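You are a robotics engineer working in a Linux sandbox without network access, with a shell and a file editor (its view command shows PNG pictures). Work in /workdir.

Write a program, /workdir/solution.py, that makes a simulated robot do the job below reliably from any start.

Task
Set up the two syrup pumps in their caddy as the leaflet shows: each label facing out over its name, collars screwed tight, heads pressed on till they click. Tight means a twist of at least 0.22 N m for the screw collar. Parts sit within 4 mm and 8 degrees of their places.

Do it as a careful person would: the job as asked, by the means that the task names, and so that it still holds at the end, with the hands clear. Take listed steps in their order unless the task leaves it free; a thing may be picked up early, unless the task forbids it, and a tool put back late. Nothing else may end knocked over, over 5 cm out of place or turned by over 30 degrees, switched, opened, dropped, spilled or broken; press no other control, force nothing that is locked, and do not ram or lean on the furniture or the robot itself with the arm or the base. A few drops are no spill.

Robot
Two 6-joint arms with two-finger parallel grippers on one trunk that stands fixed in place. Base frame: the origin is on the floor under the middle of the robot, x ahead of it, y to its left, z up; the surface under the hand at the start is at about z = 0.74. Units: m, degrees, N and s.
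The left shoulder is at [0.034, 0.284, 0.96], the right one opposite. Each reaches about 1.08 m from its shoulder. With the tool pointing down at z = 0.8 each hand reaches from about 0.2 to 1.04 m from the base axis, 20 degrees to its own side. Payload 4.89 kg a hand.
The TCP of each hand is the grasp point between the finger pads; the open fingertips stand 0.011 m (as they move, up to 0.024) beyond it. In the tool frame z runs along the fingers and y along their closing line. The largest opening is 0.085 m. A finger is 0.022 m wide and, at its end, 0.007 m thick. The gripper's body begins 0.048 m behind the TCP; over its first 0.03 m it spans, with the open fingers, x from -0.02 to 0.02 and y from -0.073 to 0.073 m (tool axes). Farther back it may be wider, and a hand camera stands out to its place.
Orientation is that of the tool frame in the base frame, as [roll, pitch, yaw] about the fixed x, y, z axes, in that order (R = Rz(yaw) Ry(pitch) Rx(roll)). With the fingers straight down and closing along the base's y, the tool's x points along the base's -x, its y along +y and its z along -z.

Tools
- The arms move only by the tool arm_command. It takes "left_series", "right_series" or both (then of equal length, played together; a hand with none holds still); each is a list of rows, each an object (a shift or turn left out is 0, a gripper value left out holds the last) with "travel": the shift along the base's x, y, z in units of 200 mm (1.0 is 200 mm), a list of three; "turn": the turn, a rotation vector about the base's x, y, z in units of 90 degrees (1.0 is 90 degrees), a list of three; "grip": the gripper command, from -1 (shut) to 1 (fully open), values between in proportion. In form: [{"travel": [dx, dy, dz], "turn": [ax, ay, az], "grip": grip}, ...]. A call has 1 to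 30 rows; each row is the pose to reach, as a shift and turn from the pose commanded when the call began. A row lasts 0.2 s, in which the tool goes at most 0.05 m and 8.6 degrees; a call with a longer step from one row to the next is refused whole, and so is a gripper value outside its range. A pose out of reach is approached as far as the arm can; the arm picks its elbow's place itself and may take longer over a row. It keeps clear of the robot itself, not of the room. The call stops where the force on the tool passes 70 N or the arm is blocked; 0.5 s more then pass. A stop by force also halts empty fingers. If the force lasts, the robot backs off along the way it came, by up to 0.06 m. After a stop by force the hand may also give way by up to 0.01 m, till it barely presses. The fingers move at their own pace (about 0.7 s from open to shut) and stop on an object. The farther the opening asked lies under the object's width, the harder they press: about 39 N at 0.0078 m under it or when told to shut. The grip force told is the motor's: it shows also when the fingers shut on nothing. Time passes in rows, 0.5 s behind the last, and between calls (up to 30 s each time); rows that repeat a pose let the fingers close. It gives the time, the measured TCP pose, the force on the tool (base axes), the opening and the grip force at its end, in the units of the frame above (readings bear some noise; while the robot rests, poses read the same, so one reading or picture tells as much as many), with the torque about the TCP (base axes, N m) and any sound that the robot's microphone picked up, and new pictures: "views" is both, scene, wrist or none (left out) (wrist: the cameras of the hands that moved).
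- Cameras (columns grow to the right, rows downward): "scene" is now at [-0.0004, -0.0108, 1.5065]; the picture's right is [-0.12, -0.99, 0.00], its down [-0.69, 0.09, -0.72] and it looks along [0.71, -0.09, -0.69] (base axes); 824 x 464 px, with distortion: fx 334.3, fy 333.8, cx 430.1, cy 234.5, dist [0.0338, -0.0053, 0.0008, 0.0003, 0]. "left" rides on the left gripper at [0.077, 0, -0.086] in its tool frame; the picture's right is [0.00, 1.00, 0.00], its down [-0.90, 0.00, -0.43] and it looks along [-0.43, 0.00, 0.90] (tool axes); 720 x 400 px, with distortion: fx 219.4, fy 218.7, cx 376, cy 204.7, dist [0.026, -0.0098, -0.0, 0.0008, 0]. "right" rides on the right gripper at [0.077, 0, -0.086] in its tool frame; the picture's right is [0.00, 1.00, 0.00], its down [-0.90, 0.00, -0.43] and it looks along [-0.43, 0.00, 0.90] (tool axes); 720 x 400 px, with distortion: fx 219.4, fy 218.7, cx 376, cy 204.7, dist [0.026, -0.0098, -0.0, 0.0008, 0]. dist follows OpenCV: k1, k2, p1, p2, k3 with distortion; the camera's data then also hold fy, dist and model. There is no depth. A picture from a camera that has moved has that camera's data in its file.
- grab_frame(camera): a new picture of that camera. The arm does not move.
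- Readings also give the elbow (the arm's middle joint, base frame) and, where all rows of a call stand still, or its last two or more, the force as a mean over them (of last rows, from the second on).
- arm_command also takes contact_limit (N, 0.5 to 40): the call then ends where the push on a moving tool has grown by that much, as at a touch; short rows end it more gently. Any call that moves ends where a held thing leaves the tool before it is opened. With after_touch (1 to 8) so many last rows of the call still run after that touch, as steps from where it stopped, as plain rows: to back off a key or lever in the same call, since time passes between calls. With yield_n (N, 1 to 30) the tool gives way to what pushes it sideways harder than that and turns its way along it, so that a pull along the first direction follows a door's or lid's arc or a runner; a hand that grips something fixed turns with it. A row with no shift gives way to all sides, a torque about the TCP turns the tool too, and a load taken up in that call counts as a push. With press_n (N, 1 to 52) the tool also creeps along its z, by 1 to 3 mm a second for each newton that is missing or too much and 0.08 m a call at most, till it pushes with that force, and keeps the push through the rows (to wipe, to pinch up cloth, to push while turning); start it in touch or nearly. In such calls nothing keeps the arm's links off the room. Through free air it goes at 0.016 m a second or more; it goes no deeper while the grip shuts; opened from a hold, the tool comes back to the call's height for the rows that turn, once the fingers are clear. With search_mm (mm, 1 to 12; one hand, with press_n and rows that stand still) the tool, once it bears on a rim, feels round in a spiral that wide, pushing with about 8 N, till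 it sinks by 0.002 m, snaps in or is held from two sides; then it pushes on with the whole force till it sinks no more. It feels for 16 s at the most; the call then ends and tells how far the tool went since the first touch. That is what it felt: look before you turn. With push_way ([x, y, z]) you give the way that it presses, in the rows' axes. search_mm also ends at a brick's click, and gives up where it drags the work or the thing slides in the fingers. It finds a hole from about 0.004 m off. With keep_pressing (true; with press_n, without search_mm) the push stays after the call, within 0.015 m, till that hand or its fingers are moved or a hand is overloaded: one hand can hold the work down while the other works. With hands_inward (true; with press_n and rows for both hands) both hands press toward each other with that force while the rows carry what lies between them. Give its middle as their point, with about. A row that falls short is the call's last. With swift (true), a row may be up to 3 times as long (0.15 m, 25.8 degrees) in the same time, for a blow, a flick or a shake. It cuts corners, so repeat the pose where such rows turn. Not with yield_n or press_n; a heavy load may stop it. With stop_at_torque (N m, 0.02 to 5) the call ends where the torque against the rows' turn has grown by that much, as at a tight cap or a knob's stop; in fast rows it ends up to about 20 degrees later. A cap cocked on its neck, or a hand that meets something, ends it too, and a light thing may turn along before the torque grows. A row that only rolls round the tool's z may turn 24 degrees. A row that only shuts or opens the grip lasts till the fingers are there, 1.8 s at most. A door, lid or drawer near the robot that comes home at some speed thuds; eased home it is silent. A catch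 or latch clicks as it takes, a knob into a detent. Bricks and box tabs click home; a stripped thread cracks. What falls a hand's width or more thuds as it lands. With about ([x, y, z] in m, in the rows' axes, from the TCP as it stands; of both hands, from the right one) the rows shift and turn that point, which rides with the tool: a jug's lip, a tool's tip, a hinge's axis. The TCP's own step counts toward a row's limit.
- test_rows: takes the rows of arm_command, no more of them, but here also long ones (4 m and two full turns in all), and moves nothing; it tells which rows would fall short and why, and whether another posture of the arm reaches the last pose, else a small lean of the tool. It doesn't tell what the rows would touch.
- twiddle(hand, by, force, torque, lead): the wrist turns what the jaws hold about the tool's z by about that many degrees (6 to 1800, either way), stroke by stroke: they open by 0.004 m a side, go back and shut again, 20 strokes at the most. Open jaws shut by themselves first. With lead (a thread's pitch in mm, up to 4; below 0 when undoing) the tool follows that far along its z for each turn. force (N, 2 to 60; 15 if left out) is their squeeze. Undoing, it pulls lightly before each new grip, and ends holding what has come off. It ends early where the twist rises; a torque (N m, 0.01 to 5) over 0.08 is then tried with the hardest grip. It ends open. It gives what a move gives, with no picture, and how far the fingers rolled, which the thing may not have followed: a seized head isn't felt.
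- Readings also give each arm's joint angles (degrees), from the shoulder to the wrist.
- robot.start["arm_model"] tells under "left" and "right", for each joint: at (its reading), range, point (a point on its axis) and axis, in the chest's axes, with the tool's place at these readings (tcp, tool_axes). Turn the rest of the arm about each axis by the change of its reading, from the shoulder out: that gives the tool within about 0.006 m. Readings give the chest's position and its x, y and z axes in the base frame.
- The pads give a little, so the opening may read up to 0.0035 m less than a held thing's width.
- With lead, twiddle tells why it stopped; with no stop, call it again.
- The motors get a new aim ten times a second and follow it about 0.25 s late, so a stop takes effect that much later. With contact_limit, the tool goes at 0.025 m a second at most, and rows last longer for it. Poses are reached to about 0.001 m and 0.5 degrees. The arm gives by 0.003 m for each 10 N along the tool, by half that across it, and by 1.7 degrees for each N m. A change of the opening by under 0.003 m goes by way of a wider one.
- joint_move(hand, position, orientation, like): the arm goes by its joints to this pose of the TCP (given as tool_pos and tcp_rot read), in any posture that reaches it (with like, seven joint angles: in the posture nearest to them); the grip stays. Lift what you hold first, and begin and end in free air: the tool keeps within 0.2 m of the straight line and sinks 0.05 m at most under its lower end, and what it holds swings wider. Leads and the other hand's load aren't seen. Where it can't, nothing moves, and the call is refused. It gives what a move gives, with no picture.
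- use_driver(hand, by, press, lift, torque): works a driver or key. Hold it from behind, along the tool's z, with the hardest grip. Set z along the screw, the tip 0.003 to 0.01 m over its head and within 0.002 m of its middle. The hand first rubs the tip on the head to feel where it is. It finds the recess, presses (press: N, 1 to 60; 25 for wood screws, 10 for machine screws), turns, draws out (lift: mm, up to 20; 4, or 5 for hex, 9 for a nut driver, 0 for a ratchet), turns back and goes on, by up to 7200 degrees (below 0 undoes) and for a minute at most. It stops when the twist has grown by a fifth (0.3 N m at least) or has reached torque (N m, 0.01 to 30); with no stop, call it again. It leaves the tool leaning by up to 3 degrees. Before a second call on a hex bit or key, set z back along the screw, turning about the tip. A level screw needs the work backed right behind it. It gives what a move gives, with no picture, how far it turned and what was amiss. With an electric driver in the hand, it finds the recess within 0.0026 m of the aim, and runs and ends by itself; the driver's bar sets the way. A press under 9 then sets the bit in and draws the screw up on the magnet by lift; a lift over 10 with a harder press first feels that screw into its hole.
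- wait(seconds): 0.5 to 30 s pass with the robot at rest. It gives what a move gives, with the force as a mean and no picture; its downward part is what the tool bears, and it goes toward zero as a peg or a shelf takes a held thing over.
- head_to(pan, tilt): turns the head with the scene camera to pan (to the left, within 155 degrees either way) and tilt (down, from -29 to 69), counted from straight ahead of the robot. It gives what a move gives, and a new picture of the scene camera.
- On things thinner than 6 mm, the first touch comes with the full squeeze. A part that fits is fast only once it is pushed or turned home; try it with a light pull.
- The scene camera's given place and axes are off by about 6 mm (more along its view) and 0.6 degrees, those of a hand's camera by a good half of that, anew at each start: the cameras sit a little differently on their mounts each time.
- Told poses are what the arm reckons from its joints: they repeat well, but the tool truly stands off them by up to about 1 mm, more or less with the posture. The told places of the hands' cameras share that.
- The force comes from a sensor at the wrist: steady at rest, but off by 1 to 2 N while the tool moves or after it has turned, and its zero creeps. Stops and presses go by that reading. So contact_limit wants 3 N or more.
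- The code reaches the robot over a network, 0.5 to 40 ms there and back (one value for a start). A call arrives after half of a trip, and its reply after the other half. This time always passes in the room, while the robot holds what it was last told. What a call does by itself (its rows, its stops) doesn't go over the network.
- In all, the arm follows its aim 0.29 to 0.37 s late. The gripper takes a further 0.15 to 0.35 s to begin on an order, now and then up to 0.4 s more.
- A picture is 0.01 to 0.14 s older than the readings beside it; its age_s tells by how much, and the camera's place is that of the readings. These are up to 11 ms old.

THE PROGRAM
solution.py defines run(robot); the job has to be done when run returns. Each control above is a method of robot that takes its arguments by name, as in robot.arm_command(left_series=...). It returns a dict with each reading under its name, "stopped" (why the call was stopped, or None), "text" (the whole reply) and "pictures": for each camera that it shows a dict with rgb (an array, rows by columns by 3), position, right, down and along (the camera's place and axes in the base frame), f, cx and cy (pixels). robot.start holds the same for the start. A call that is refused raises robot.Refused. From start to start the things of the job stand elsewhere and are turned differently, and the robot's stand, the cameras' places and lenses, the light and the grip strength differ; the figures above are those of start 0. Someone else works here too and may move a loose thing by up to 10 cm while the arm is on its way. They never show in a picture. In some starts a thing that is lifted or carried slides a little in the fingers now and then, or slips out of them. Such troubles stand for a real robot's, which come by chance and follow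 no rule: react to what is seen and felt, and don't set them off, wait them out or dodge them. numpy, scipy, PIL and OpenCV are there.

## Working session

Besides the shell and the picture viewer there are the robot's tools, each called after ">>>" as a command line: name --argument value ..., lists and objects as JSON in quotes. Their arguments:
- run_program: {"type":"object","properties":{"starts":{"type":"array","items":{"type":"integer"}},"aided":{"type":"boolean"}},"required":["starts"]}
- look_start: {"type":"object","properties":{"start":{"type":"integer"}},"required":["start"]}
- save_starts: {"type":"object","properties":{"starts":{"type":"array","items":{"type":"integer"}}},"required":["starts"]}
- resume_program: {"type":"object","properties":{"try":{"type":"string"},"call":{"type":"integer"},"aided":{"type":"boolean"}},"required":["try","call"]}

Start 0 reads:
clock: 0.0
left_tool_pos: [0.5254, 0.1948, 1.0712]
left_tcp_rot: [-180.0, 0.0, 179.9]
left_force: [0.0, 0.0, 0.0]
left_wrist_torque: [0.0, 0.0, 0.0]
left_finger_gap: 0.0853
left_finger_force: 0.2
left_joint angles: [10.8, 1.9, 0.0, 98.6, 100.5, 90.0, 10.7]
left_elbow: [0.072, 0.4109, 1.3848]
right_tool_pos: [0.6645, -0.2578, 1.0181]
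right_tcp_rot: [180.0, 0.0, 180.0]
right_force: [0.0, 0.0, 0.0]
right_wrist_torque: [0.0, 0.0, 0.0]
right_finger_gap: 0.0853
right_finger_force: 0.0
right_joint angles: [2.7, 18.3, 0.0, 87.0, 105.3, 90.0, 2.7]
right_elbow: [0.1929, -0.4069, 1.364]
chest position: [0.0, -0.0001, 0.96]
chest axes: [[1.0, -0.0002, 0.0], [0.0002, 1.0, 0.0], [0.0, 0.0, 1.0]]
head pan, tilt: [-7.2, 44.0]
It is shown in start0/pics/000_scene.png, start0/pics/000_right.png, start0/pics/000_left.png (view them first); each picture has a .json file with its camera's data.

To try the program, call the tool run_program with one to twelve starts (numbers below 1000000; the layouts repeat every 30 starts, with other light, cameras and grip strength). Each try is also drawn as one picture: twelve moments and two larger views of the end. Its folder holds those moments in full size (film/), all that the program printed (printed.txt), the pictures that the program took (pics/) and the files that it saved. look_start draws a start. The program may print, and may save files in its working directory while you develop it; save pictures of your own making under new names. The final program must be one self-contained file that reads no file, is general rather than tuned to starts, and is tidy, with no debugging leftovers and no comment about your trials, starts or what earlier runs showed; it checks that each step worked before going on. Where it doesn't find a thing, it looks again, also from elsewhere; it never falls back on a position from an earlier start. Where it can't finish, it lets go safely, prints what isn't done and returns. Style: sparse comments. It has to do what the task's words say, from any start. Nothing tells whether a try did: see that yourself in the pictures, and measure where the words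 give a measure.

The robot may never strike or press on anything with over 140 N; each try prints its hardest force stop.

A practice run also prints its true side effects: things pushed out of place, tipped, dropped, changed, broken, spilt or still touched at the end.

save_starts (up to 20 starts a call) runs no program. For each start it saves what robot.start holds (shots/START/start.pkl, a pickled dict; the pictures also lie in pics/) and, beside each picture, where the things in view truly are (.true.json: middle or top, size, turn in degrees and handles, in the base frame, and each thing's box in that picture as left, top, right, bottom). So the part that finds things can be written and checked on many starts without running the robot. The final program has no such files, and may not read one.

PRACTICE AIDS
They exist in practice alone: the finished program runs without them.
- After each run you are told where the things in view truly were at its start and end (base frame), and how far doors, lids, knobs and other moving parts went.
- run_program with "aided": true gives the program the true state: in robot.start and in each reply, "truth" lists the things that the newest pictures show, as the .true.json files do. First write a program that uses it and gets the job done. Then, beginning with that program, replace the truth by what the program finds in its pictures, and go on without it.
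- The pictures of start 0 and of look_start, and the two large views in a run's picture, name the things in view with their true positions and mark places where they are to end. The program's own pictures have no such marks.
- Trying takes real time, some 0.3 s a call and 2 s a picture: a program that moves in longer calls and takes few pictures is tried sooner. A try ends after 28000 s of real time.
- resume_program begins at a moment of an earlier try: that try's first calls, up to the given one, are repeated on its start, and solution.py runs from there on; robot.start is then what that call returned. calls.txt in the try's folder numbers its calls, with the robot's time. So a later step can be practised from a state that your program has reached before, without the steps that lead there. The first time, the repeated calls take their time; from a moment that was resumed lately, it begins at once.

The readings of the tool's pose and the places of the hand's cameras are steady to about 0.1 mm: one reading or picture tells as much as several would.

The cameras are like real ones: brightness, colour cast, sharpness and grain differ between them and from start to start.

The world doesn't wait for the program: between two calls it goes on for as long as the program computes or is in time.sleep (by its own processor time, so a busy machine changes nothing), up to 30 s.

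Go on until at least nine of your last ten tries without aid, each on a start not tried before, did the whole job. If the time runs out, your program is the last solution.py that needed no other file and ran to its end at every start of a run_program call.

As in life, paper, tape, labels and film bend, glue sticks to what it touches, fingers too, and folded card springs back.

```bash
cd /workdir; ls -laR . | head -50; cat start0/pics/*.json; nproc; free -g; python3 -c "import cv2, numpy, scipy; print(cv2.__version__, numpy.__version__, scipy.__version__)"; pip list 2>/dev/null
```

```text
.:
total 16
drwxr-xr-x  4 agent agent 4096 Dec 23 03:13 .
drwxr-xr-x 22 root  root  4096 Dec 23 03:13 ..
drwxr-xr-x  2 agent agent 4096 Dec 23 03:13 pics
drwxr-xr-x  3 agent agent 4096 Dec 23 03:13 start0

./pics:
total 8
drwxr-xr-x 2 agent agent 4096 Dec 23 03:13 .
drwxr-xr-x 4 agent agent 4096 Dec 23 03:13 ..

./start0:
total 12
drwxr-xr-x 3 agent agent 4096 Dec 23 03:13 .
drwxr-xr-x 4 agent agent 4096 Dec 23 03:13 ..
drwxr-xr-x 2 agent agent 4096 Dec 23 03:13 pics

./start0/pics:
total 1300
drwxr-xr-x 2 agent agent   4096 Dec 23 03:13 .
drwxr-xr-x 3 agent agent   4096 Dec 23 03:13 ..
-rw-r--r-- 1 agent agent    270 Jan  1  1970 000_left.json
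-rw-r--r-- 1 agent agent 436258 Jan  1  1970 000_left.png
-rw-r--r-- 1 agent agent    273 Jan  1  1970 000_right.json
-rw-r--r-- 1 agent agent 375866 Jan  1  1970 000_right.png
-rw-r--r-- 1 agent agent    278 Jan  1  1970 000_scene.json
-rw-r--r-- 1 agent agent 495085 Jan  1  1970 000_scene.png
{"position": [0.4495, 0.1947, 1.1573], "right": [0.0007, 1.0, -0.0021], "down": [0.9032, 0.0003, 0.4292], "along": [0.4292, -0.0022, -0.9032], "f": 219.4, "cx": 376.0, "cy": 204.7, "fy": 218.7, "dist": [0.026, -0.0098, -0.0, 0.0008, 0], "model": "radial", "age_s": 0.03}{"position": [0.5872, -0.2578, 1.1037], "right": [-0.0001, 1.0, -0.0017], "down": [0.9027, 0.0008, 0.4301], "along": [0.4301, -0.0016, -0.9027], "f": 219.4, "cx": 376.0, "cy": 204.7, "fy": 218.7, "dist": [0.026, -0.0098, -0.0, 0.0008, 0], "model": "radial", "age_s": 0.053}{"position": [-0.0004, -0.0108, 1.5065], "right": [-0.1247, -0.9922, 0.0], "down": [-0.6889, 0.0866, -0.7196], "along": [0.714, -0.0897, -0.6944], "f": 334.3, "cx": 430.1, "cy": 234.5, "fy": 333.8, "dist": [0.0338, -0.0053, 0.0008, 0.0003, 0], "model": "radial", "age_s": 0.046}2
               total        used        free      shared  buff/cache   available
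Mem:               3           0           3           0           0           3
Swap:              0           0           0
4.12.0 2.3.5 1.16.1
```

View /workdir/start0/pics/000_scene.png

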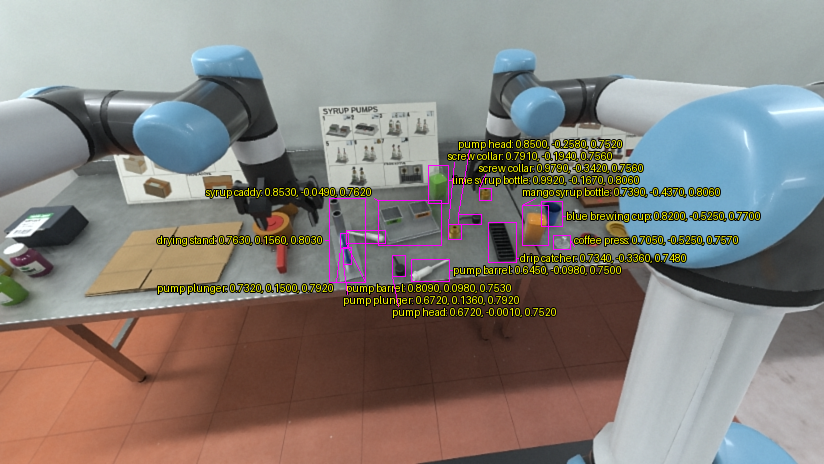

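View /workdir/start0/pics/000_right.png

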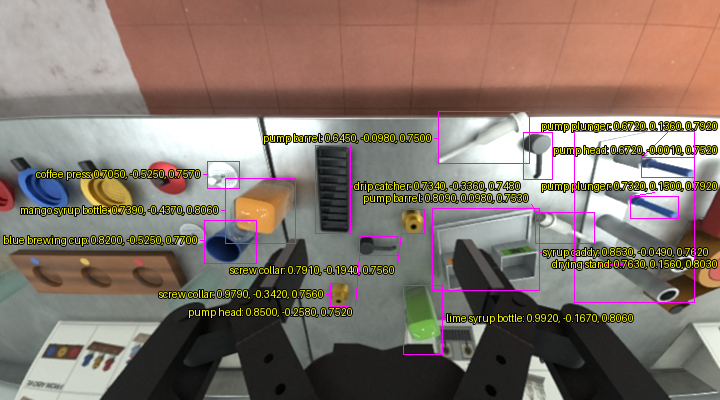

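View /workdir/start0/pics/000_left.png

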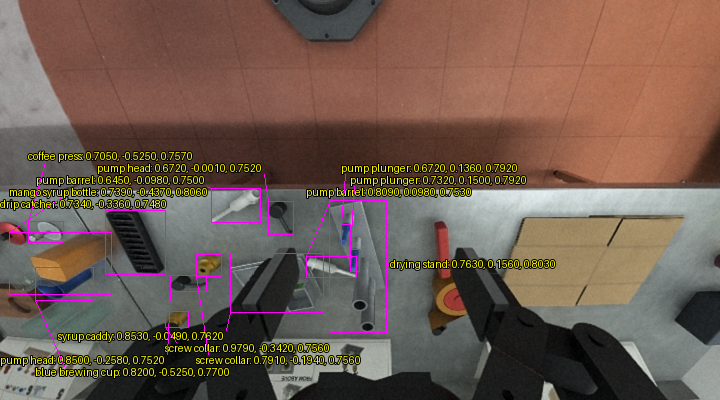

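>>> save_starts --starts '[0,1,2,3,4,5,6,7,8,9,10,11,12,13,14]'

```text
shots/0: start.pkl, pics/000_scene.true.json, pics/000_right.true.json, pics/000_left.true.json
shots/1: start.pkl, pics/000_scene.true.json, pics/000_right.true.json, pics/000_left.true.json
shots/2: start.pkl, pics/000_scene.true.json, pics/000_right.true.json, pics/000_left.true.json
shots/3: start.pkl, pics/000_scene.true.json, pics/000_right.true.json, pics/000_left.true.json
shots/4: start.pkl, pics/000_scene.true.json, pics/000_right.true.json, pics/000_left.true.json
shots/5: start.pkl, pics/000_scene.true.json, pics/000_right.true.json, pics/000_left.true.json
shots/6: start.pkl, pics/000_scene.true.json, pics/000_right.true.json, pics/000_left.true.json
shots/7: start.pkl, pics/000_scene.true.json, pics/000_right.true.json, pics/000_left.true.json
shots/8: start.pkl, pics/000_scene.true.json, pics/000_right.true.json, pics/000_left.true.json
shots/9: start.pkl, pics/000_scene.true.json, pics/000_right.true.json, pics/000_left.true.json
shots/10: start.pkl, pics/000_scene.true.json, pics/000_right.true.json, pics/000_left.true.json
shots/11: start.pkl, pics/000_scene.true.json, pics/000_right.true.json, pics/000_left.true.json
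shots/12: start.pkl, pics/000_scene.true.json, pics/000_right.true.json, pics/000_left.true.json
shots/13: start.pkl, pics/000_scene.true.json, pics/000_right.true.json, pics/000_left.true.json
shots/14: start.pkl, pics/000_scene.true.json, pics/000_right.true.json, pics/000_left.true.json
```

```bash
cd /workdir; ls -R shots | head -30; cat shots/0/pics/*scene.true.json
```

```text
shots:
0
1
10
11
12
13
14
2
3
4
5
6
7
8
9

shots/0:
pics
start.pkl

shots/0/pics:
000_left.json
000_left.png
000_left.true.json
000_right.json
000_right.png
000_right.true.json
000_scene.json
000_scene.png
{"time_s": 0.0, "things": [{"name": "syrup caddy", "centre": [0.853, -0.049, 0.762], "size": [0.184, 0.138, 0.045], "yaw": -78.0, "tilt": 0, "foot_top_z": [0.74, 0.785], "box": [378, 200, 441, 245]}, {"name": "drip catcher", "centre": [0.734, -0.336, 0.748], "size": [0.16, 0.054, 0.017], "yaw": -3.0, "tilt": 0, "foot_top_z": [0.74, 0.757], "box": [488, 222, 516, 262]}, {"name": "lime syrup bottle", "centre": [0.992, -0.167, 0.806], "size": [0.056, 0.056, 0.132], "yaw": 23.0, "tilt": 0, "foot_top_z": [0.74, 0.872], "box": [428, 165, 448, 203]}, {"name": "pump barrel", "centre": [0.809, 0.098, 0.753], "size": [0.03, 0.03, 0.134], "yaw": -25.0, "tilt": 87, "foot_top_z": [0.735, 0.771], "box": [346, 230, 385, 243]}, {"name": "pump plunger", "centre": [0.732, 0.15, 0.792], "size": [0.014, 0.014, 0.092], "yaw": -78.0, "tilt": 0, "foot_top_z": [0.746, 0.838], "box": [340, 233, 348, 248]}, {"name": "mango syrup bottle", "centre": [0.739, -0.437, 0.806], "size": [0.056, 0.056, 0.132], "yaw": -13.0, "tilt": 0, "foot_top_z": [0.74, 0.872], "box": [522, 205, 548, 245]}, {"name": "pump barrel", "centre": [0.645, -0.098, 0.75], "size": [0.03, 0.03, 0.134], "yaw": -153.0, "tilt": 84, "foot_top_z": [0.723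, 0.777], "box": [411, 259, 449, 281]}, {"name": "pump plunger", "centre": [0.672, 0.136, 0.792], "size": [0.014, 0.014, 0.092], "yaw": -78.0, "tilt": 0, "foot_top_z": [0.746, 0.838], "box": [343, 247, 351, 264]}, {"name": "screw collar", "centre": [0.979, -0.342, 0.756], "size": [0.04, 0.04, 0.033], "yaw": -91.0, "tilt": 0, "foot_top_z": [0.74, 0.773], "box": [479, 188, 491, 200]}, {"name": "pump head", "centre": [0.672, -0.001, 0.752], "size": [0.03, 0.076, 0.024], "yaw": 107.0, "tilt": 0, "foot_top_z": [0.74, 0.764], "box": [392, 255, 405, 276]}, {"name": "screw collar", "centre": [0.791, -0.194, 0.756], "size": [0.04, 0.04, 0.033], "yaw": 99.0, "tilt": 0, "foot_top_z": [0.74, 0.773], "box": [448, 224, 461, 239]}, {"name": "pump head", "centre": [0.85, -0.258, 0.752], "size": [0.03, 0.076, 0.024], "yaw": 175.0, "tilt": 0, "foot_top_z": [0.74, 0.764], "box": [458, 214, 481, 224]}, {"name": "coffee press", "centre": [0.705, -0.525, 0.757], "size": [0.048, 0.048, 0.035], "yaw": -90.0, "tilt": 0, "foot_top_z": [0.74, 0.775], "box": [553, 235, 570, 249]}, {"name": "drying stand", "centre": [0.763, 0.156, 0.803], "size": [0.07, 0.25, 0.126], "yaw": -78.0, "tilt": 0, "foot_top_z": [0.74, 0.866], "box": [329, 198, 365, 282]}, {"name": "blue brewing cup", "centre": [0.82, -0.525, 0.77], "size": [0.059, 0.059, 0.06], "yaw": -90.0, "tilt": 0, "foot_top_z": [0.74, 0.8], "box": [541, 201, 562, 226]}]}
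```

>>> save_starts --starts '[15,16,17,18,19,20,21,22,23,24,25,26,27,28,29]'

```text
shots/15: start.pkl, pics/000_scene.true.json, pics/000_right.true.json, pics/000_left.true.json
shots/16: start.pkl, pics/000_scene.true.json, pics/000_right.true.json, pics/000_left.true.json
shots/17: start.pkl, pics/000_scene.true.json, pics/000_right.true.json, pics/000_left.true.json
shots/18: start.pkl, pics/000_scene.true.json, pics/000_right.true.json, pics/000_left.true.json
shots/19: start.pkl, pics/000_scene.true.json, pics/000_right.true.json, pics/000_left.true.json
shots/20: start.pkl, pics/000_scene.true.json, pics/000_right.true.json, pics/000_left.true.json
shots/21: start.pkl, pics/000_scene.true.json, pics/000_right.true.json, pics/000_left.true.json
shots/22: start.pkl, pics/000_scene.true.json, pics/000_right.true.json, pics/000_left.true.json
shots/23: start.pkl, pics/000_scene.true.json, pics/000_right.true.json, pics/000_left.true.json
shots/24: start.pkl, pics/000_scene.true.json, pics/000_right.true.json, pics/000_left.true.json
shots/25: start.pkl, pics/000_scene.true.json, pics/000_right.true.json, pics/000_left.true.json
shots/26: start.pkl, pics/000_scene.true.json, pics/000_right.true.json, pics/000_left.true.json
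shots/27: start.pkl, pics/000_scene.true.json, pics/000_right.true.json, pics/000_left.true.json
shots/28: start.pkl, pics/000_scene.true.json, pics/000_right.true.json, pics/000_left.true.json
shots/29: start.pkl, pics/000_scene.true.json, pics/000_right.true.json, pics/000_left.true.json
```

```bash
cd /workdir; python3 -c "
import pickle, json
s=pickle.load(open('shots/0/start.pkl','rb'))
for k,v in s.items():
    if k=='pictures':
        for c,p in v.items(): print(c,{a:(b if a!='rgb' else b.shape) for a,b in p.items()})
    else: print(repr(k),v)
for i in range(0,6):
    print('---',i)
    d={}
    for c in ['scene','left','right']:
        for t in json.load(open(f'shots/{i}/pics/000_{c}.true.json'))['things']:
            t.pop('box'); d[(t['name'],tuple(t['centre']))]=t
    for k in sorted(d): print(list(d[k].values()))
"
python3 -c "
from PIL import Image
im=Image.open('/workdir/shots/0/pics/000_scene.png').crop((300,90,600,300)).resize((1500,1050),Image.LANCZOS); im.save('/tmp/a.png')"
```

```text
'stopped' None
'text' clock: 0.0
left_tool_pos: [0.5254, 0.1948, 1.0712]
left_tcp_rot: [-180.0, 0.0, 179.9]
left_force: [0.0, 0.0, 0.0]
left_wrist_torque: [0.0, 0.0, 0.0]
left_finger_gap: 0.0853
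left_finger_force: 0.2
left_joint angles: [10.8, 1.9, 0.0, 98.6, 100.5, 90.0, 10.7]
left_elbow: [0.072, 0.4109, 1.3848]
right_tool_pos: [0.6645, -0.2578, 1.0181]
right_tcp_rot: [180.0, 0.0, 180.0]
right_force: [0.0, 0.0, 0.0]
right_wrist_torque: [0.0, 0.0, 0.0]
right_finger_gap: 0.0853
right_finger_force: 0.0
right_joint angles: [2.7, 18.3, 0.0, 87.0, 105.3, 90.0, 2.7]
right_elbow: [0.1929, -0.4069, 1.364]
chest position: [0.0, -0.0001, 0.96]
chest axes: [[1.0, -0.0002, 0.0], [0.0002, 1.0, 0.0], [0.0, 0.0, 1.0]]
head pan, tilt: [-7.2, 44.0]
'clock' 0.0
'left_tool_pos' [0.5254, 0.1948, 1.0712]
'left_tcp_rot' [-180.0, 0.0, 179.9]
'left_force' [0.0, 0.0, 0.0]
'left_wrist_torque' [0.0, 0.0, 0.0]
'left_finger_gap' 0.0853
'left_finger_force' 0.2
'left_joint angles' [10.8, 1.9, 0.0, 98.6, 100.5, 90.0, 10.7]
'left_elbow' [0.072, 0.4109, 1.3848]
'right_tool_pos' [0.6645, -0.2578, 1.0181]
'right_tcp_rot' [180.0, 0.0, 180.0]
'right_force' [0.0, 0.0, 0.0]
'right_wrist_torque' [0.0, 0.0, 0.0]
'right_finger_gap' 0.0853
'right_finger_force' 0.0
'right_joint angles' [2.7, 18.3, 0.0, 87.0, 105.3, 90.0, 2.7]
'right_elbow' [0.1929, -0.4069, 1.364]
'chest position' [0.0, -0.0001, 0.96]
'chest axes' [[1.0, -0.0002, 0.0], [0.0002, 1.0, 0.0], [0.0, 0.0, 1.0]]
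'head pan, tilt' [-7.2, 44.0]
scene {'position': array([-4.0000e-04, -1.0800e-02,  1.5065e+00]), 'right': array([-0.1247, -0.9922,  0.    ]), 'down': array([-0.6889,  0.0866, -0.7196]), 'along': array([ 0.714 , -0.0897, -0.6944]), 'f': 334.3, 'cx': 430.1, 'cy': 234.5, 'fy': 333.8, 'dist': array([ 0.0338, -0.0053,  0.0008,  0.0003,  0.    ]), 'model': 'radial', 'age_s': 0.046, 'rgb': (464, 824, 3)}
right {'position': array([ 0.5872, -0.2578,  1.1037]), 'right': array([-1.0e-04,  1.0e+00, -1.7e-03]), 'down': array([9.027e-01, 8.000e-04, 4.301e-01]), 'along': array([ 0.4301, -0.0016, -0.9027]), 'f': 219.4, 'cx': 376.0, 'cy': 204.7, 'fy': 218.7, 'dist': array([ 0.026 , -0.0098, -0.    ,  0.0008,  0.    ]), 'model': 'radial', 'age_s': 0.053, 'rgb': (400, 720, 3)}
left {'position': array([0.4495, 0.1947, 1.1573]), 'right': array([ 7.0e-04,  1.0e+00, -2.1e-03]), 'down': array([9.032e-01, 3.000e-04, 4.292e-01]), 'along': array([ 0.4292, -0.0022, -0.9032]), 'f': 219.4, 'cx': 376.0, 'cy': 204.7, 'fy': 218.7, 'dist': array([ 0.026 , -0.0098, -0.    ,  0.0008,  0.    ]), 'model': 'radial', 'age_s': 0.03, 'rgb': (400, 720, 3)}
'arm_model' {'left': {'at': [10.78, 1.88, 0.0, 98.63, 100.48, 89.98, 10.74], 'range': [[-170.0, 170.0], [-95.0, 112.0], [0.0, 0.0], [2.0, 164.0], [-66.0, 273.0], [-170.0, 170.0], [-175.0, 175.0]], 'point': [[0.06, 0.42, 0.0], [0.0342, 0.2844, 0.0], [0.0342, 0.2844, 0.0], [0.0724, 0.4105, 0.4248], [0.451, 0.3384, 0.3533], [0.4272, 0.2136, 0.3533], [0.5254, 0.1949, 0.2533]], 'axis': [[0.0, 0.0, -1.0], [0.1871, 0.9823, 0.0], [0.0, 0.0, 0.0], [0.1871, 0.9823, 0.0], [-0.1871, -0.9823, 0.0], [0.9823, -0.1871, -0.0004], [0.0005, 0.0003, 1.0]], 'slides': [False, False, False, False, False, False, False], 'tcp': [0.5254, 0.1949, 0.1112], 'tool_axes': [[-1.0, 0.0008, 0.0005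], [0.0008, 1.0, -0.0003], [-0.0005, -0.0003, -1.0]]}, 'right': {'at': [2.68, 18.28, 0.0, 87.02, 105.33, 90.0, 2.68], 'range': [[-170.0, 170.0], [-95.0, 112.0], [0.0, 0.0], [2.0, 164.0], [-66.0, 273.0], [-170.0, 170.0], [-175.0, 175.0]], 'point': [[0.06, -0.42, 0.0], [0.0536, -0.2822, 0.0], [0.0536, -0.2822, 0.0], [0.1928, -0.4068, 0.4036], [0.5705, -0.3891, 0.3001], [0.5646, -0.2623, 0.3001], [0.6645, -0.2576, 0.2002]], 'axis': [[0.0, 0.0, 1.0], [-0.0467, 0.9989, 0.0], [0.0, 0.0, 0.0], [-0.0467, 0.9989, 0.0], [0.0467, -0.9989, 0.0], [-0.9989, -0.0467, -0.0006], [0.0006, 0.0, -1.0]], 'slides': [False, False, False, False, False, False, False], 'tcp': [0.6646, -0.2576, 0.0581], 'tool_axes': [[-1.0, 0.0001, -0.0006], [0.0001, 1.0, 0.0], [0.0006, 0.0, -1.0]]}}
--- 0Traceback (most recent call last):
  File "<string>", line 13, in <module>
    t.pop('box'); d[(t['name'],tuple(t['centre']))]=t
    ~~~~~^^^^^^^
KeyError: 'box'
```

View /tmp/a.png

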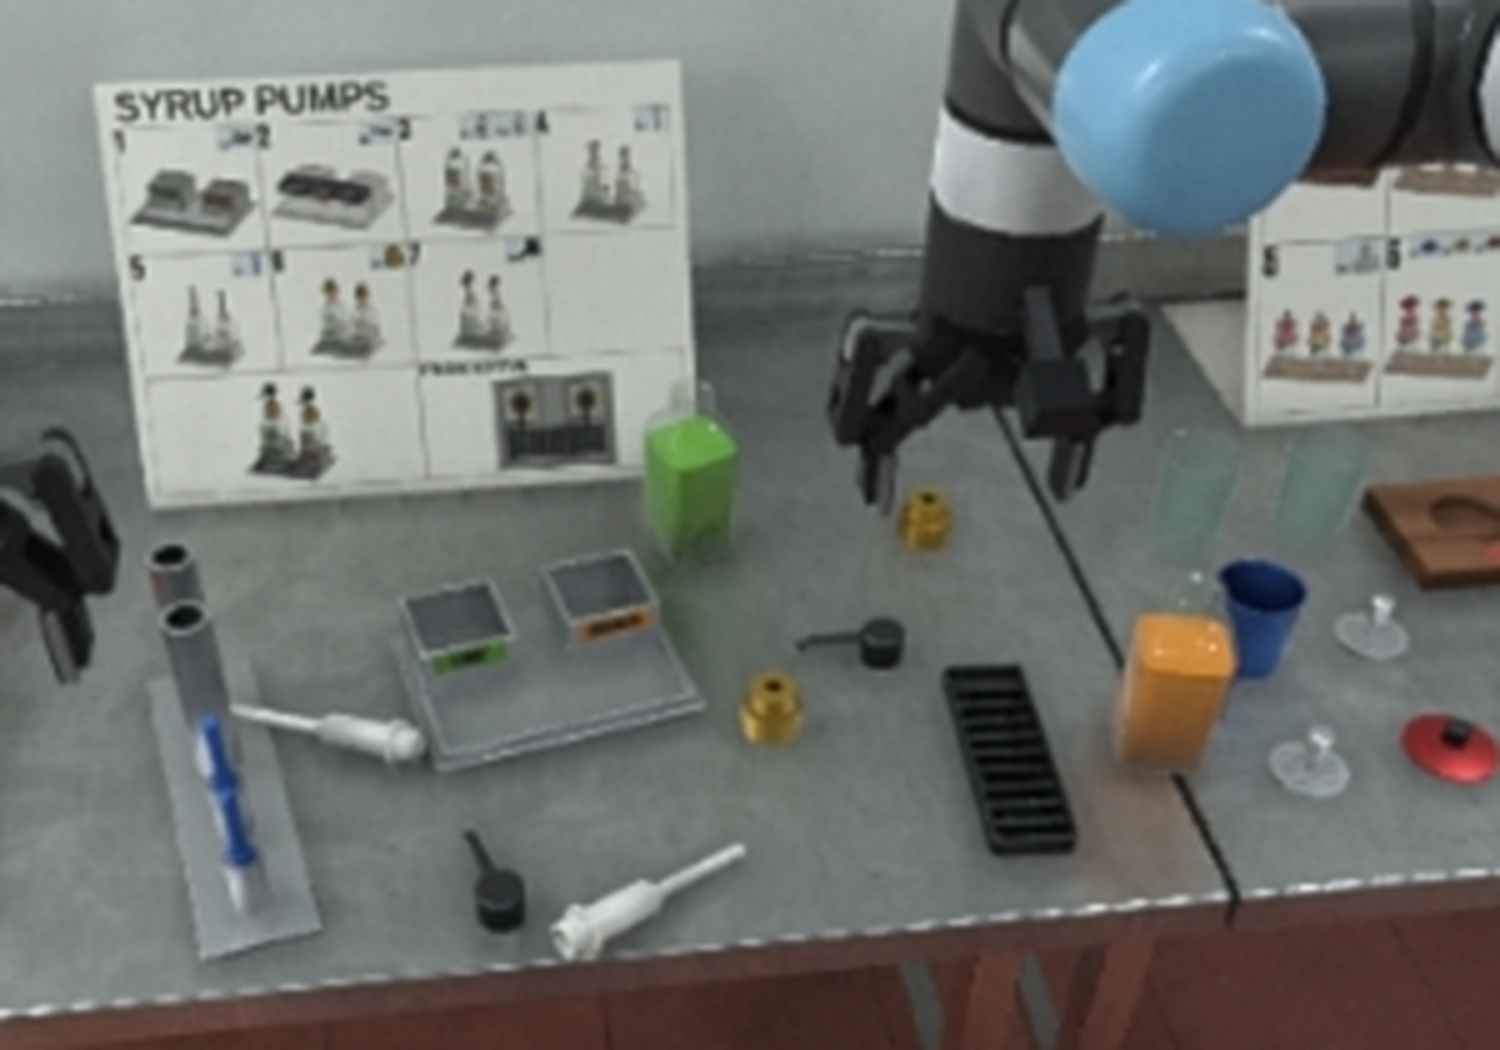

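```bash
cd /workdir; cat > tr.py <<'E'
import json
def truth(i):
    d={}
    for c in ['scene','left','right']:
        for t in json.load(open(f'/workdir/shots/{i}/pics/000_{c}.true.json'))['things']:
            t.pop('box',0); d[(t['name'],tuple(t.get('centre',t.get('top',[]))))]=t
    return [d[k] for k in sorted(d)]
E
python3 -c "
from tr import *
for i in range(0,8):
    print('---',i)
    for t in truth(i): print(list(t.values()))
"
python3 -c "
from PIL import Image
for k in range(0,30,6):
    W=Image.new('RGB',(1800,1350))
    for j in range(6):
        im=Image.open(f'/workdir/shots/{k+j}/pics/000_scene.png').crop((210,90,660,315)).resize((900,450),Image.LANCZOS); W.paste(im,((j%2)*900,(j//2)*450))
    W.save(f'/tmp/m{k}.png')"
```

```text
--- 0
['blue brewing cup', [0.82, -0.525, 0.77], [0.059, 0.059, 0.06], -90.0, 0, [0.74, 0.8]]
['coffee press', [0.705, -0.525, 0.757], [0.048, 0.048, 0.035], -90.0, 0, [0.74, 0.775]]
['drip catcher', [0.734, -0.336, 0.748], [0.16, 0.054, 0.017], -3.0, 0, [0.74, 0.757]]
['drying stand', [0.763, 0.156, 0.803], [0.07, 0.25, 0.126], -78.0, 0, [0.74, 0.866]]
['lime syrup bottle', [0.992, -0.167, 0.806], [0.056, 0.056, 0.132], 23.0, 0, [0.74, 0.872]]
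['mango syrup bottle', [0.739, -0.437, 0.806], [0.056, 0.056, 0.132], -13.0, 0, [0.74, 0.872]]
['pump barrel', [0.645, -0.098, 0.75], [0.03, 0.03, 0.134], -153.0, 84, [0.723, 0.777]]
['pump barrel', [0.809, 0.098, 0.753], [0.03, 0.03, 0.134], -25.0, 87, [0.735, 0.771]]
['pump head', [0.672, -0.001, 0.752], [0.03, 0.076, 0.024], 107.0, 0, [0.74, 0.764]]
['pump head', [0.85, -0.258, 0.752], [0.03, 0.076, 0.024], 175.0, 0, [0.74, 0.764]]
['pump plunger', [0.672, 0.136, 0.792], [0.014, 0.014, 0.092], -78.0, 0, [0.746, 0.838]]
['pump plunger', [0.732, 0.15, 0.792], [0.014, 0.014, 0.092], -78.0, 0, [0.746, 0.838]]
['screw collar', [0.791, -0.194, 0.756], [0.04, 0.04, 0.033], 99.0, 0, [0.74, 0.773]]
['screw collar', [0.979, -0.342, 0.756], [0.04, 0.04, 0.033], -91.0, 0, [0.74, 0.773]]
['syrup caddy', [0.853, -0.049, 0.762], [0.184, 0.138, 0.045], -78.0, 0, [0.74, 0.785]]
--- 1
['blue brewing cup', [0.72, -0.475, 0.77], [0.059, 0.059, 0.06], -90.0, 0, [0.74, 0.8]]
['coffee press', [0.605, -0.475, 0.757], [0.048, 0.048, 0.035], -90.0, 0, [0.74, 0.775]]
['drip catcher', [0.84, -0.112, 0.748], [0.16, 0.054, 0.017], -177.0, 0, [0.74, 0.757]]
['drying stand', [0.756, 0.216, 0.803], [0.07, 0.25, 0.126], -83.0, 0, [0.74, 0.866]]
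['lime syrup bottle', [0.864, -0.196, 0.806], [0.056, 0.056, 0.132], 173.0, 0, [0.74, 0.872]]
['mango syrup bottle', [0.592, -0.162, 0.806], [0.056, 0.056, 0.132], -149.0, 0, [0.74, 0.872]]
['pump barrel', [0.583, -0.023, 0.75], [0.03, 0.03, 0.134], 79.0, 85, [0.725, 0.775]]
['pump barrel', [0.614, 0.238, 0.753], [0.03, 0.03, 0.134], -94.0, 87, [0.735, 0.771]]
['pump head', [0.641, -0.269, 0.752], [0.03, 0.076, 0.024], 18.0, 0, [0.74, 0.764]]
['pump head', [0.876, -0.31, 0.752], [0.03, 0.076, 0.024], -137.0, 0, [0.74, 0.764]]
['pump plunger', [0.664, 0.205, 0.792], [0.014, 0.014, 0.092], -83.0, 0, [0.746, 0.838]]
['pump plunger', [0.726, 0.212, 0.792], [0.014, 0.014, 0.092], -83.0, 0, [0.746, 0.838]]
['red tape gun', [0.724, 0.419, 0.769], [0.307, 0.125, 0.058], 10.0, 0, [0.74, 0.798], [[0.635, 0.386, 0.769]]]
['screw collar', [0.651, -0.003, 0.756], [0.04, 0.04, 0.033], 103.0, 0, [0.74, 0.773]]
['screw collar', [0.754, -0.242, 0.756], [0.04, 0.04, 0.033], 22.0, 0, [0.74, 0.773]]
['syrup caddy', [0.806, 0.049, 0.762], [0.184, 0.138, 0.045], 13.0, 0, [0.74, 0.785]]
--- 2
['brown carton right bottom flap', [0.61, 0.57, 0.744], [[0.583, 0.592, 0.743]], 'turns', [0.0, 1.0, -0.03], [0.646, 0.57, 0.744], -0.0, [90.0, 0.0]]
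['brown carton right wall', [0.7, 0.57, 0.744], 'turns', [-1.0, 0.0, 0.0], [0.7, 0.64, 0.743], 2.0, [90.0, 0.0]]
['drip catcher', [0.623, -0.038, 0.748], [0.16, 0.054, 0.017], -83.0, 0, [0.74, 0.757]]
['drying stand', [0.741, 0.192, 0.803], [0.07, 0.25, 0.126], -86.0, 0, [0.74, 0.866]]
['lime syrup bottle', [0.85, -0.23, 0.806], [0.056, 0.056, 0.132], -11.0, 0, [0.74, 0.872]]
['mango syrup bottle', [0.84, -0.375, 0.806], [0.056, 0.056, 0.132], -175.0, 0, [0.74, 0.872]]
['pump barrel', [0.537, 0.127, 0.75], [0.03, 0.03, 0.134], -15.0, 84, [0.722, 0.778]]
['pump barrel', [0.61, 0.096, 0.761], [0.03, 0.03, 0.134], 171.0, 90, [0.746, 0.777]]
['pump head', [0.572, -0.302, 0.752], [0.03, 0.076, 0.024], 145.0, 0, [0.74, 0.764]]
['pump head', [0.943, -0.297, 0.752], [0.03, 0.076, 0.024], -179.0, 0, [0.74, 0.764]]
['pump plunger', [0.648, 0.185, 0.792], [0.014, 0.014, 0.092], -86.0, 0, [0.746, 0.838]]
['pump plunger', [0.71, 0.189, 0.792], [0.014, 0.014, 0.092], -86.0, 0, [0.746, 0.838]]
['red tape gun', [0.724, 0.369, 0.769], [0.307, 0.125, 0.058], 10.0, 0, [0.74, 0.798], [[0.635, 0.336, 0.769]]]
['screw collar', [0.647, -0.316, 0.756], [0.04, 0.04, 0.033], -78.0, 0, [0.74, 0.773]]
['screw collar', [0.681, -0.18, 0.756], [0.04, 0.04, 0.033], 120.0, 0, [0.74, 0.773]]
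['syrup caddy', [0.837, -0.023, 0.762], [0.184, 0.138, 0.045], 38.0, 0, [0.74, 0.785]]
--- 3
['coffee press', [0.655, -0.425, 0.757], [0.048, 0.048, 0.035], -90.0, 0, [0.74, 0.775]]
['drip catcher', [0.652, 0.123, 0.748], [0.16, 0.054, 0.017], -41.0, 0, [0.74, 0.757]]
['drying stand', [0.878, 0.253, 0.803], [0.07, 0.25, 0.126], -98.0, 0, [0.74, 0.866]]
['lime syrup bottle', [0.813, -0.128, 0.806], [0.056, 0.056, 0.132], -100.0, 0, [0.74, 0.872]]
['mango syrup bottle', [0.697, -0.221, 0.806], [0.056, 0.056, 0.132], -62.0, 0, [0.74, 0.872]]
['pump barrel', [0.852, 0.299, 0.753], [0.03, 0.03, 0.134], 139.0, 87, [0.735, 0.771]]
['pump barrel', [0.925, 0.299, 0.753], [0.03, 0.03, 0.134], 136.0, 87, [0.735, 0.771]]
['pump head', [0.744, -0.315, 0.752], [0.03, 0.076, 0.024], 86.0, 0, [0.74, 0.764]]
['pump head', [0.826, -0.284, 0.752], [0.03, 0.076, 0.024], 7.0, 0, [0.74, 0.764]]
['pump plunger', [0.785, 0.265, 0.792], [0.014, 0.014, 0.092], -98.0, 0, [0.746, 0.838]]
['pump plunger', [0.847, 0.257, 0.792], [0.014, 0.014, 0.092], -98.0, 0, [0.746, 0.838]]
['red tape gun', [0.774, 0.469, 0.769], [0.307, 0.125, 0.058], 10.0, 0, [0.74, 0.798], [[0.685, 0.436, 0.769]]]
['screw collar', [0.588, -0.248, 0.756], [0.04, 0.04, 0.033], -72.0, 0, [0.74, 0.773]]
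['screw collar', [0.903, -0.246, 0.756], [0.04, 0.04, 0.033], 100.0, 0, [0.74, 0.773]]
['syrup caddy', [0.859, 0.039, 0.762], [0.184, 0.138, 0.045], 151.0, 0, [0.74, 0.785]]
--- 4
['blue brewing cup', [0.77, -0.425, 0.77], [0.059, 0.059, 0.06], -90.0, 0, [0.74, 0.8]]
['coffee press', [0.655, -0.425, 0.757], [0.048, 0.048, 0.035], -90.0, 0, [0.74, 0.775]]
['drip catcher', [0.652, 0.019, 0.748], [0.16, 0.054, 0.017], 84.0, 0, [0.74, 0.757]]
['drying stand', [0.756, 0.292, 0.803], [0.07, 0.25, 0.126], -91.0, 0, [0.74, 0.866]]
['lime syrup bottle', [0.642, -0.256, 0.806], [0.056, 0.056, 0.132], 97.0, 0, [0.74, 0.872]]
['mango syrup bottle', [0.865, -0.201, 0.806], [0.056, 0.056, 0.132], -118.0, 0, [0.74, 0.872]]
['pump barrel', [0.636, 0.221, 0.75], [0.03, 0.03, 0.134], -61.0, 84, [0.728, 0.772]]
['pump barrel', [0.936, 0.293, 0.75], [0.03, 0.03, 0.134], -123.0, 84, [0.723, 0.777]]
['pump head', [0.647, -0.16, 0.752], [0.03, 0.076, 0.024], 121.0, 0, [0.74, 0.764]]
['pump head', [0.752, -0.156, 0.752], [0.03, 0.076, 0.024], -114.0, 0, [0.74, 0.764]]
['pump plunger', [0.663, 0.294, 0.792], [0.014, 0.014, 0.092], -91.0, 0, [0.746, 0.838]]
['pump plunger', [0.725, 0.293, 0.792], [0.014, 0.014, 0.092], -91.0, 0, [0.746, 0.838]]
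['screw collar', [0.723, -0.234, 0.756], [0.04, 0.04, 0.033], 85.0, 0, [0.74, 0.773]]
['screw collar', [0.974, -0.28, 0.756], [0.04, 0.04, 0.033], -128.0, 0, [0.74, 0.773]]
['syrup caddy', [0.881, 0.033, 0.762], [0.184, 0.138, 0.045], 86.0, 0, [0.74, 0.785]]
--- 5
['blue brewing cup', [0.72, -0.525, 0.77], [0.059, 0.059, 0.06], -90.0, 0, [0.74, 0.8]]
['coffee glass', [0.84, -0.525, 0.783], [0.059, 0.059, 0.085], -90.0, 0, [0.74, 0.825]]
['coffee press', [0.605, -0.525, 0.757], [0.048, 0.048, 0.035], -90.0, 0, [0.74, 0.775]]
['drip catcher', [0.592, -0.118, 0.748], [0.16, 0.054, 0.017], -93.0, 0, [0.74, 0.757]]
['lime syrup bottle', [0.786, -0.258, 0.806], [0.056, 0.056, 0.132], -81.0, 0, [0.74, 0.872]]
['mango syrup bottle', [0.768, -0.385, 0.806], [0.056, 0.056, 0.132], -177.0, 0, [0.74, 0.872]]
['pump barrel', [0.661, 0.166, 0.75], [0.03, 0.03, 0.134], 174.0, 84, [0.728, 0.773]]
['pump barrel', [0.842, 0.172, 0.753], [0.03, 0.03, 0.134], -61.0, 82, [0.725, 0.781]]
['pump head', [0.585, -0.254, 0.752], [0.03, 0.076, 0.024], 54.0, 0, [0.74, 0.764]]
['pump head', [0.616, -0.381, 0.752], [0.03, 0.076, 0.024], 33.0, 0, [0.74, 0.764]]
['pump plunger', [0.712, 0.138, 0.792], [0.014, 0.014, 0.092], -102.0, 0, [0.746, 0.838]]
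['pump plunger', [0.773, 0.125, 0.792], [0.014, 0.014, 0.092], -102.0, 0, [0.746, 0.838]]
['red tape gun', [0.724, 0.369, 0.769], [0.307, 0.125, 0.058], 10.0, 0, [0.74, 0.798], [[0.635, 0.336, 0.769]]]
['screw collar', [0.669, -0.241, 0.756], [0.04, 0.04, 0.033], -9.0, 0, [0.74, 0.773]]
['screw collar', [0.897, -0.364, 0.756], [0.04, 0.04, 0.033], -126.0, 0, [0.74, 0.773]]
['syrup caddy', [0.793, -0.057, 0.762], [0.184, 0.138, 0.045], -19.0, 0, [0.74, 0.785]]
--- 6
['blue brewing cup', [0.67, -0.575, 0.77], [0.059, 0.059, 0.06], -90.0, 0, [0.74, 0.8]]
['coffee glass', [0.79, -0.575, 0.783], [0.059, 0.059, 0.085], -90.0, 0, [0.74, 0.825]]
['coffee press', [0.555, -0.575, 0.757], [0.048, 0.048, 0.035], -90.0, 0, [0.74, 0.775]]
['drip catcher', [0.645, -0.302, 0.748], [0.16, 0.054, 0.017], -134.0, 0, [0.74, 0.757]]
['drying stand', [0.736, 0.129, 0.803], [0.07, 0.25, 0.126], -72.0, 0, [0.74, 0.866]]
['lime syrup bottle', [0.787, -0.362, 0.806], [0.056, 0.056, 0.132], -108.0, 0, [0.74, 0.872]]
['mango syrup bottle', [0.795, -0.455, 0.806], [0.056, 0.056, 0.132], -57.0, 0, [0.74, 0.872]]
['pump barrel', [0.561, -0.138, 0.75], [0.03, 0.03, 0.134], 125.0, 84, [0.729, 0.772]]
['pump barrel', [0.71, 0.22, 0.75], [0.03, 0.03, 0.134], -112.0, 84, [0.723, 0.777]]
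['pump head', [0.518, -0.42, 0.752], [0.03, 0.076, 0.024], -156.0, 0, [0.74, 0.764]]
['pump head', [0.639, -0.433, 0.752], [0.03, 0.076, 0.024], 10.0, 0, [0.74, 0.764]]
['pump plunger', [0.648, 0.1, 0.792], [0.014, 0.014, 0.092], -72.0, 0, [0.746, 0.838]]
['pump plunger', [0.707, 0.119, 0.792], [0.014, 0.014, 0.092], -72.0, 0, [0.746, 0.838]]
['screw collar', [0.51, -0.313, 0.756], [0.04, 0.04, 0.033], -99.0, 0, [0.74, 0.773]]
['screw collar', [0.861, -0.307, 0.756], [0.04, 0.04, 0.033], -90.0, 0, [0.74, 0.773]]
['syrup caddy', [0.803, -0.085, 0.762], [0.184, 0.138, 0.045], -62.0, 0, [0.74, 0.785]]
--- 7
['blue brewing cup', [0.72, -0.425, 0.77], [0.059, 0.059, 0.06], -90.0, 0, [0.74, 0.8]]
['coffee glass', [0.84, -0.425, 0.783], [0.059, 0.059, 0.085], -90.0, 0, [0.74, 0.825]]
['coffee press', [0.605, -0.425, 0.757], [0.048, 0.048, 0.035], -90.0, 0, [0.74, 0.775]]
['drip catcher', [0.6, -0.029, 0.748], [0.16, 0.054, 0.017], -78.0, 0, [0.74, 0.757]]
['lime syrup bottle', [0.873, -0.144, 0.806], [0.056, 0.056, 0.132], -170.0, 0, [0.74, 0.872]]
['mango syrup bottle', [0.787, -0.166, 0.806], [0.056, 0.056, 0.132], -165.0, 0, [0.74, 0.872]]
['pump barrel', [0.61, 0.137, 0.75], [0.03, 0.03, 0.134], -18.0, 84, [0.723, 0.777]]
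['pump barrel', [0.823, 0.296, 0.75], [0.03, 0.03, 0.134], -113.0, 84, [0.723, 0.778]]
['pump head', [0.589, -0.176, 0.752], [0.03, 0.076, 0.024], 23.0, 0, [0.74, 0.764]]
['pump head', [0.692, -0.201, 0.752], [0.03, 0.076, 0.024], 62.0, 0, [0.74, 0.764]]
['pump plunger', [0.717, 0.222, 0.792], [0.014, 0.014, 0.092], -90.0, 0, [0.746, 0.838]]
['pump plunger', [0.779, 0.222, 0.792], [0.014, 0.014, 0.092], -90.0, 0, [0.746, 0.838]]
['red filter lid', [0.61, -0.52, 0.753], [0.06, 0.06, 0.027], -90.0, 0, [0.74, 0.767]]
['screw collar', [0.912, -0.239, 0.756], [0.04, 0.04, 0.033], -86.0, 0, [0.74, 0.773]]
['screw collar', [0.926, 0.124, 0.756], [0.04, 0.04, 0.033], -59.0, 0, [0.74, 0.773]]
['syrup caddy', [0.762, 0.059, 0.762], [0.184, 0.138, 0.045], 109.0, 0, [0.74, 0.785]]
```

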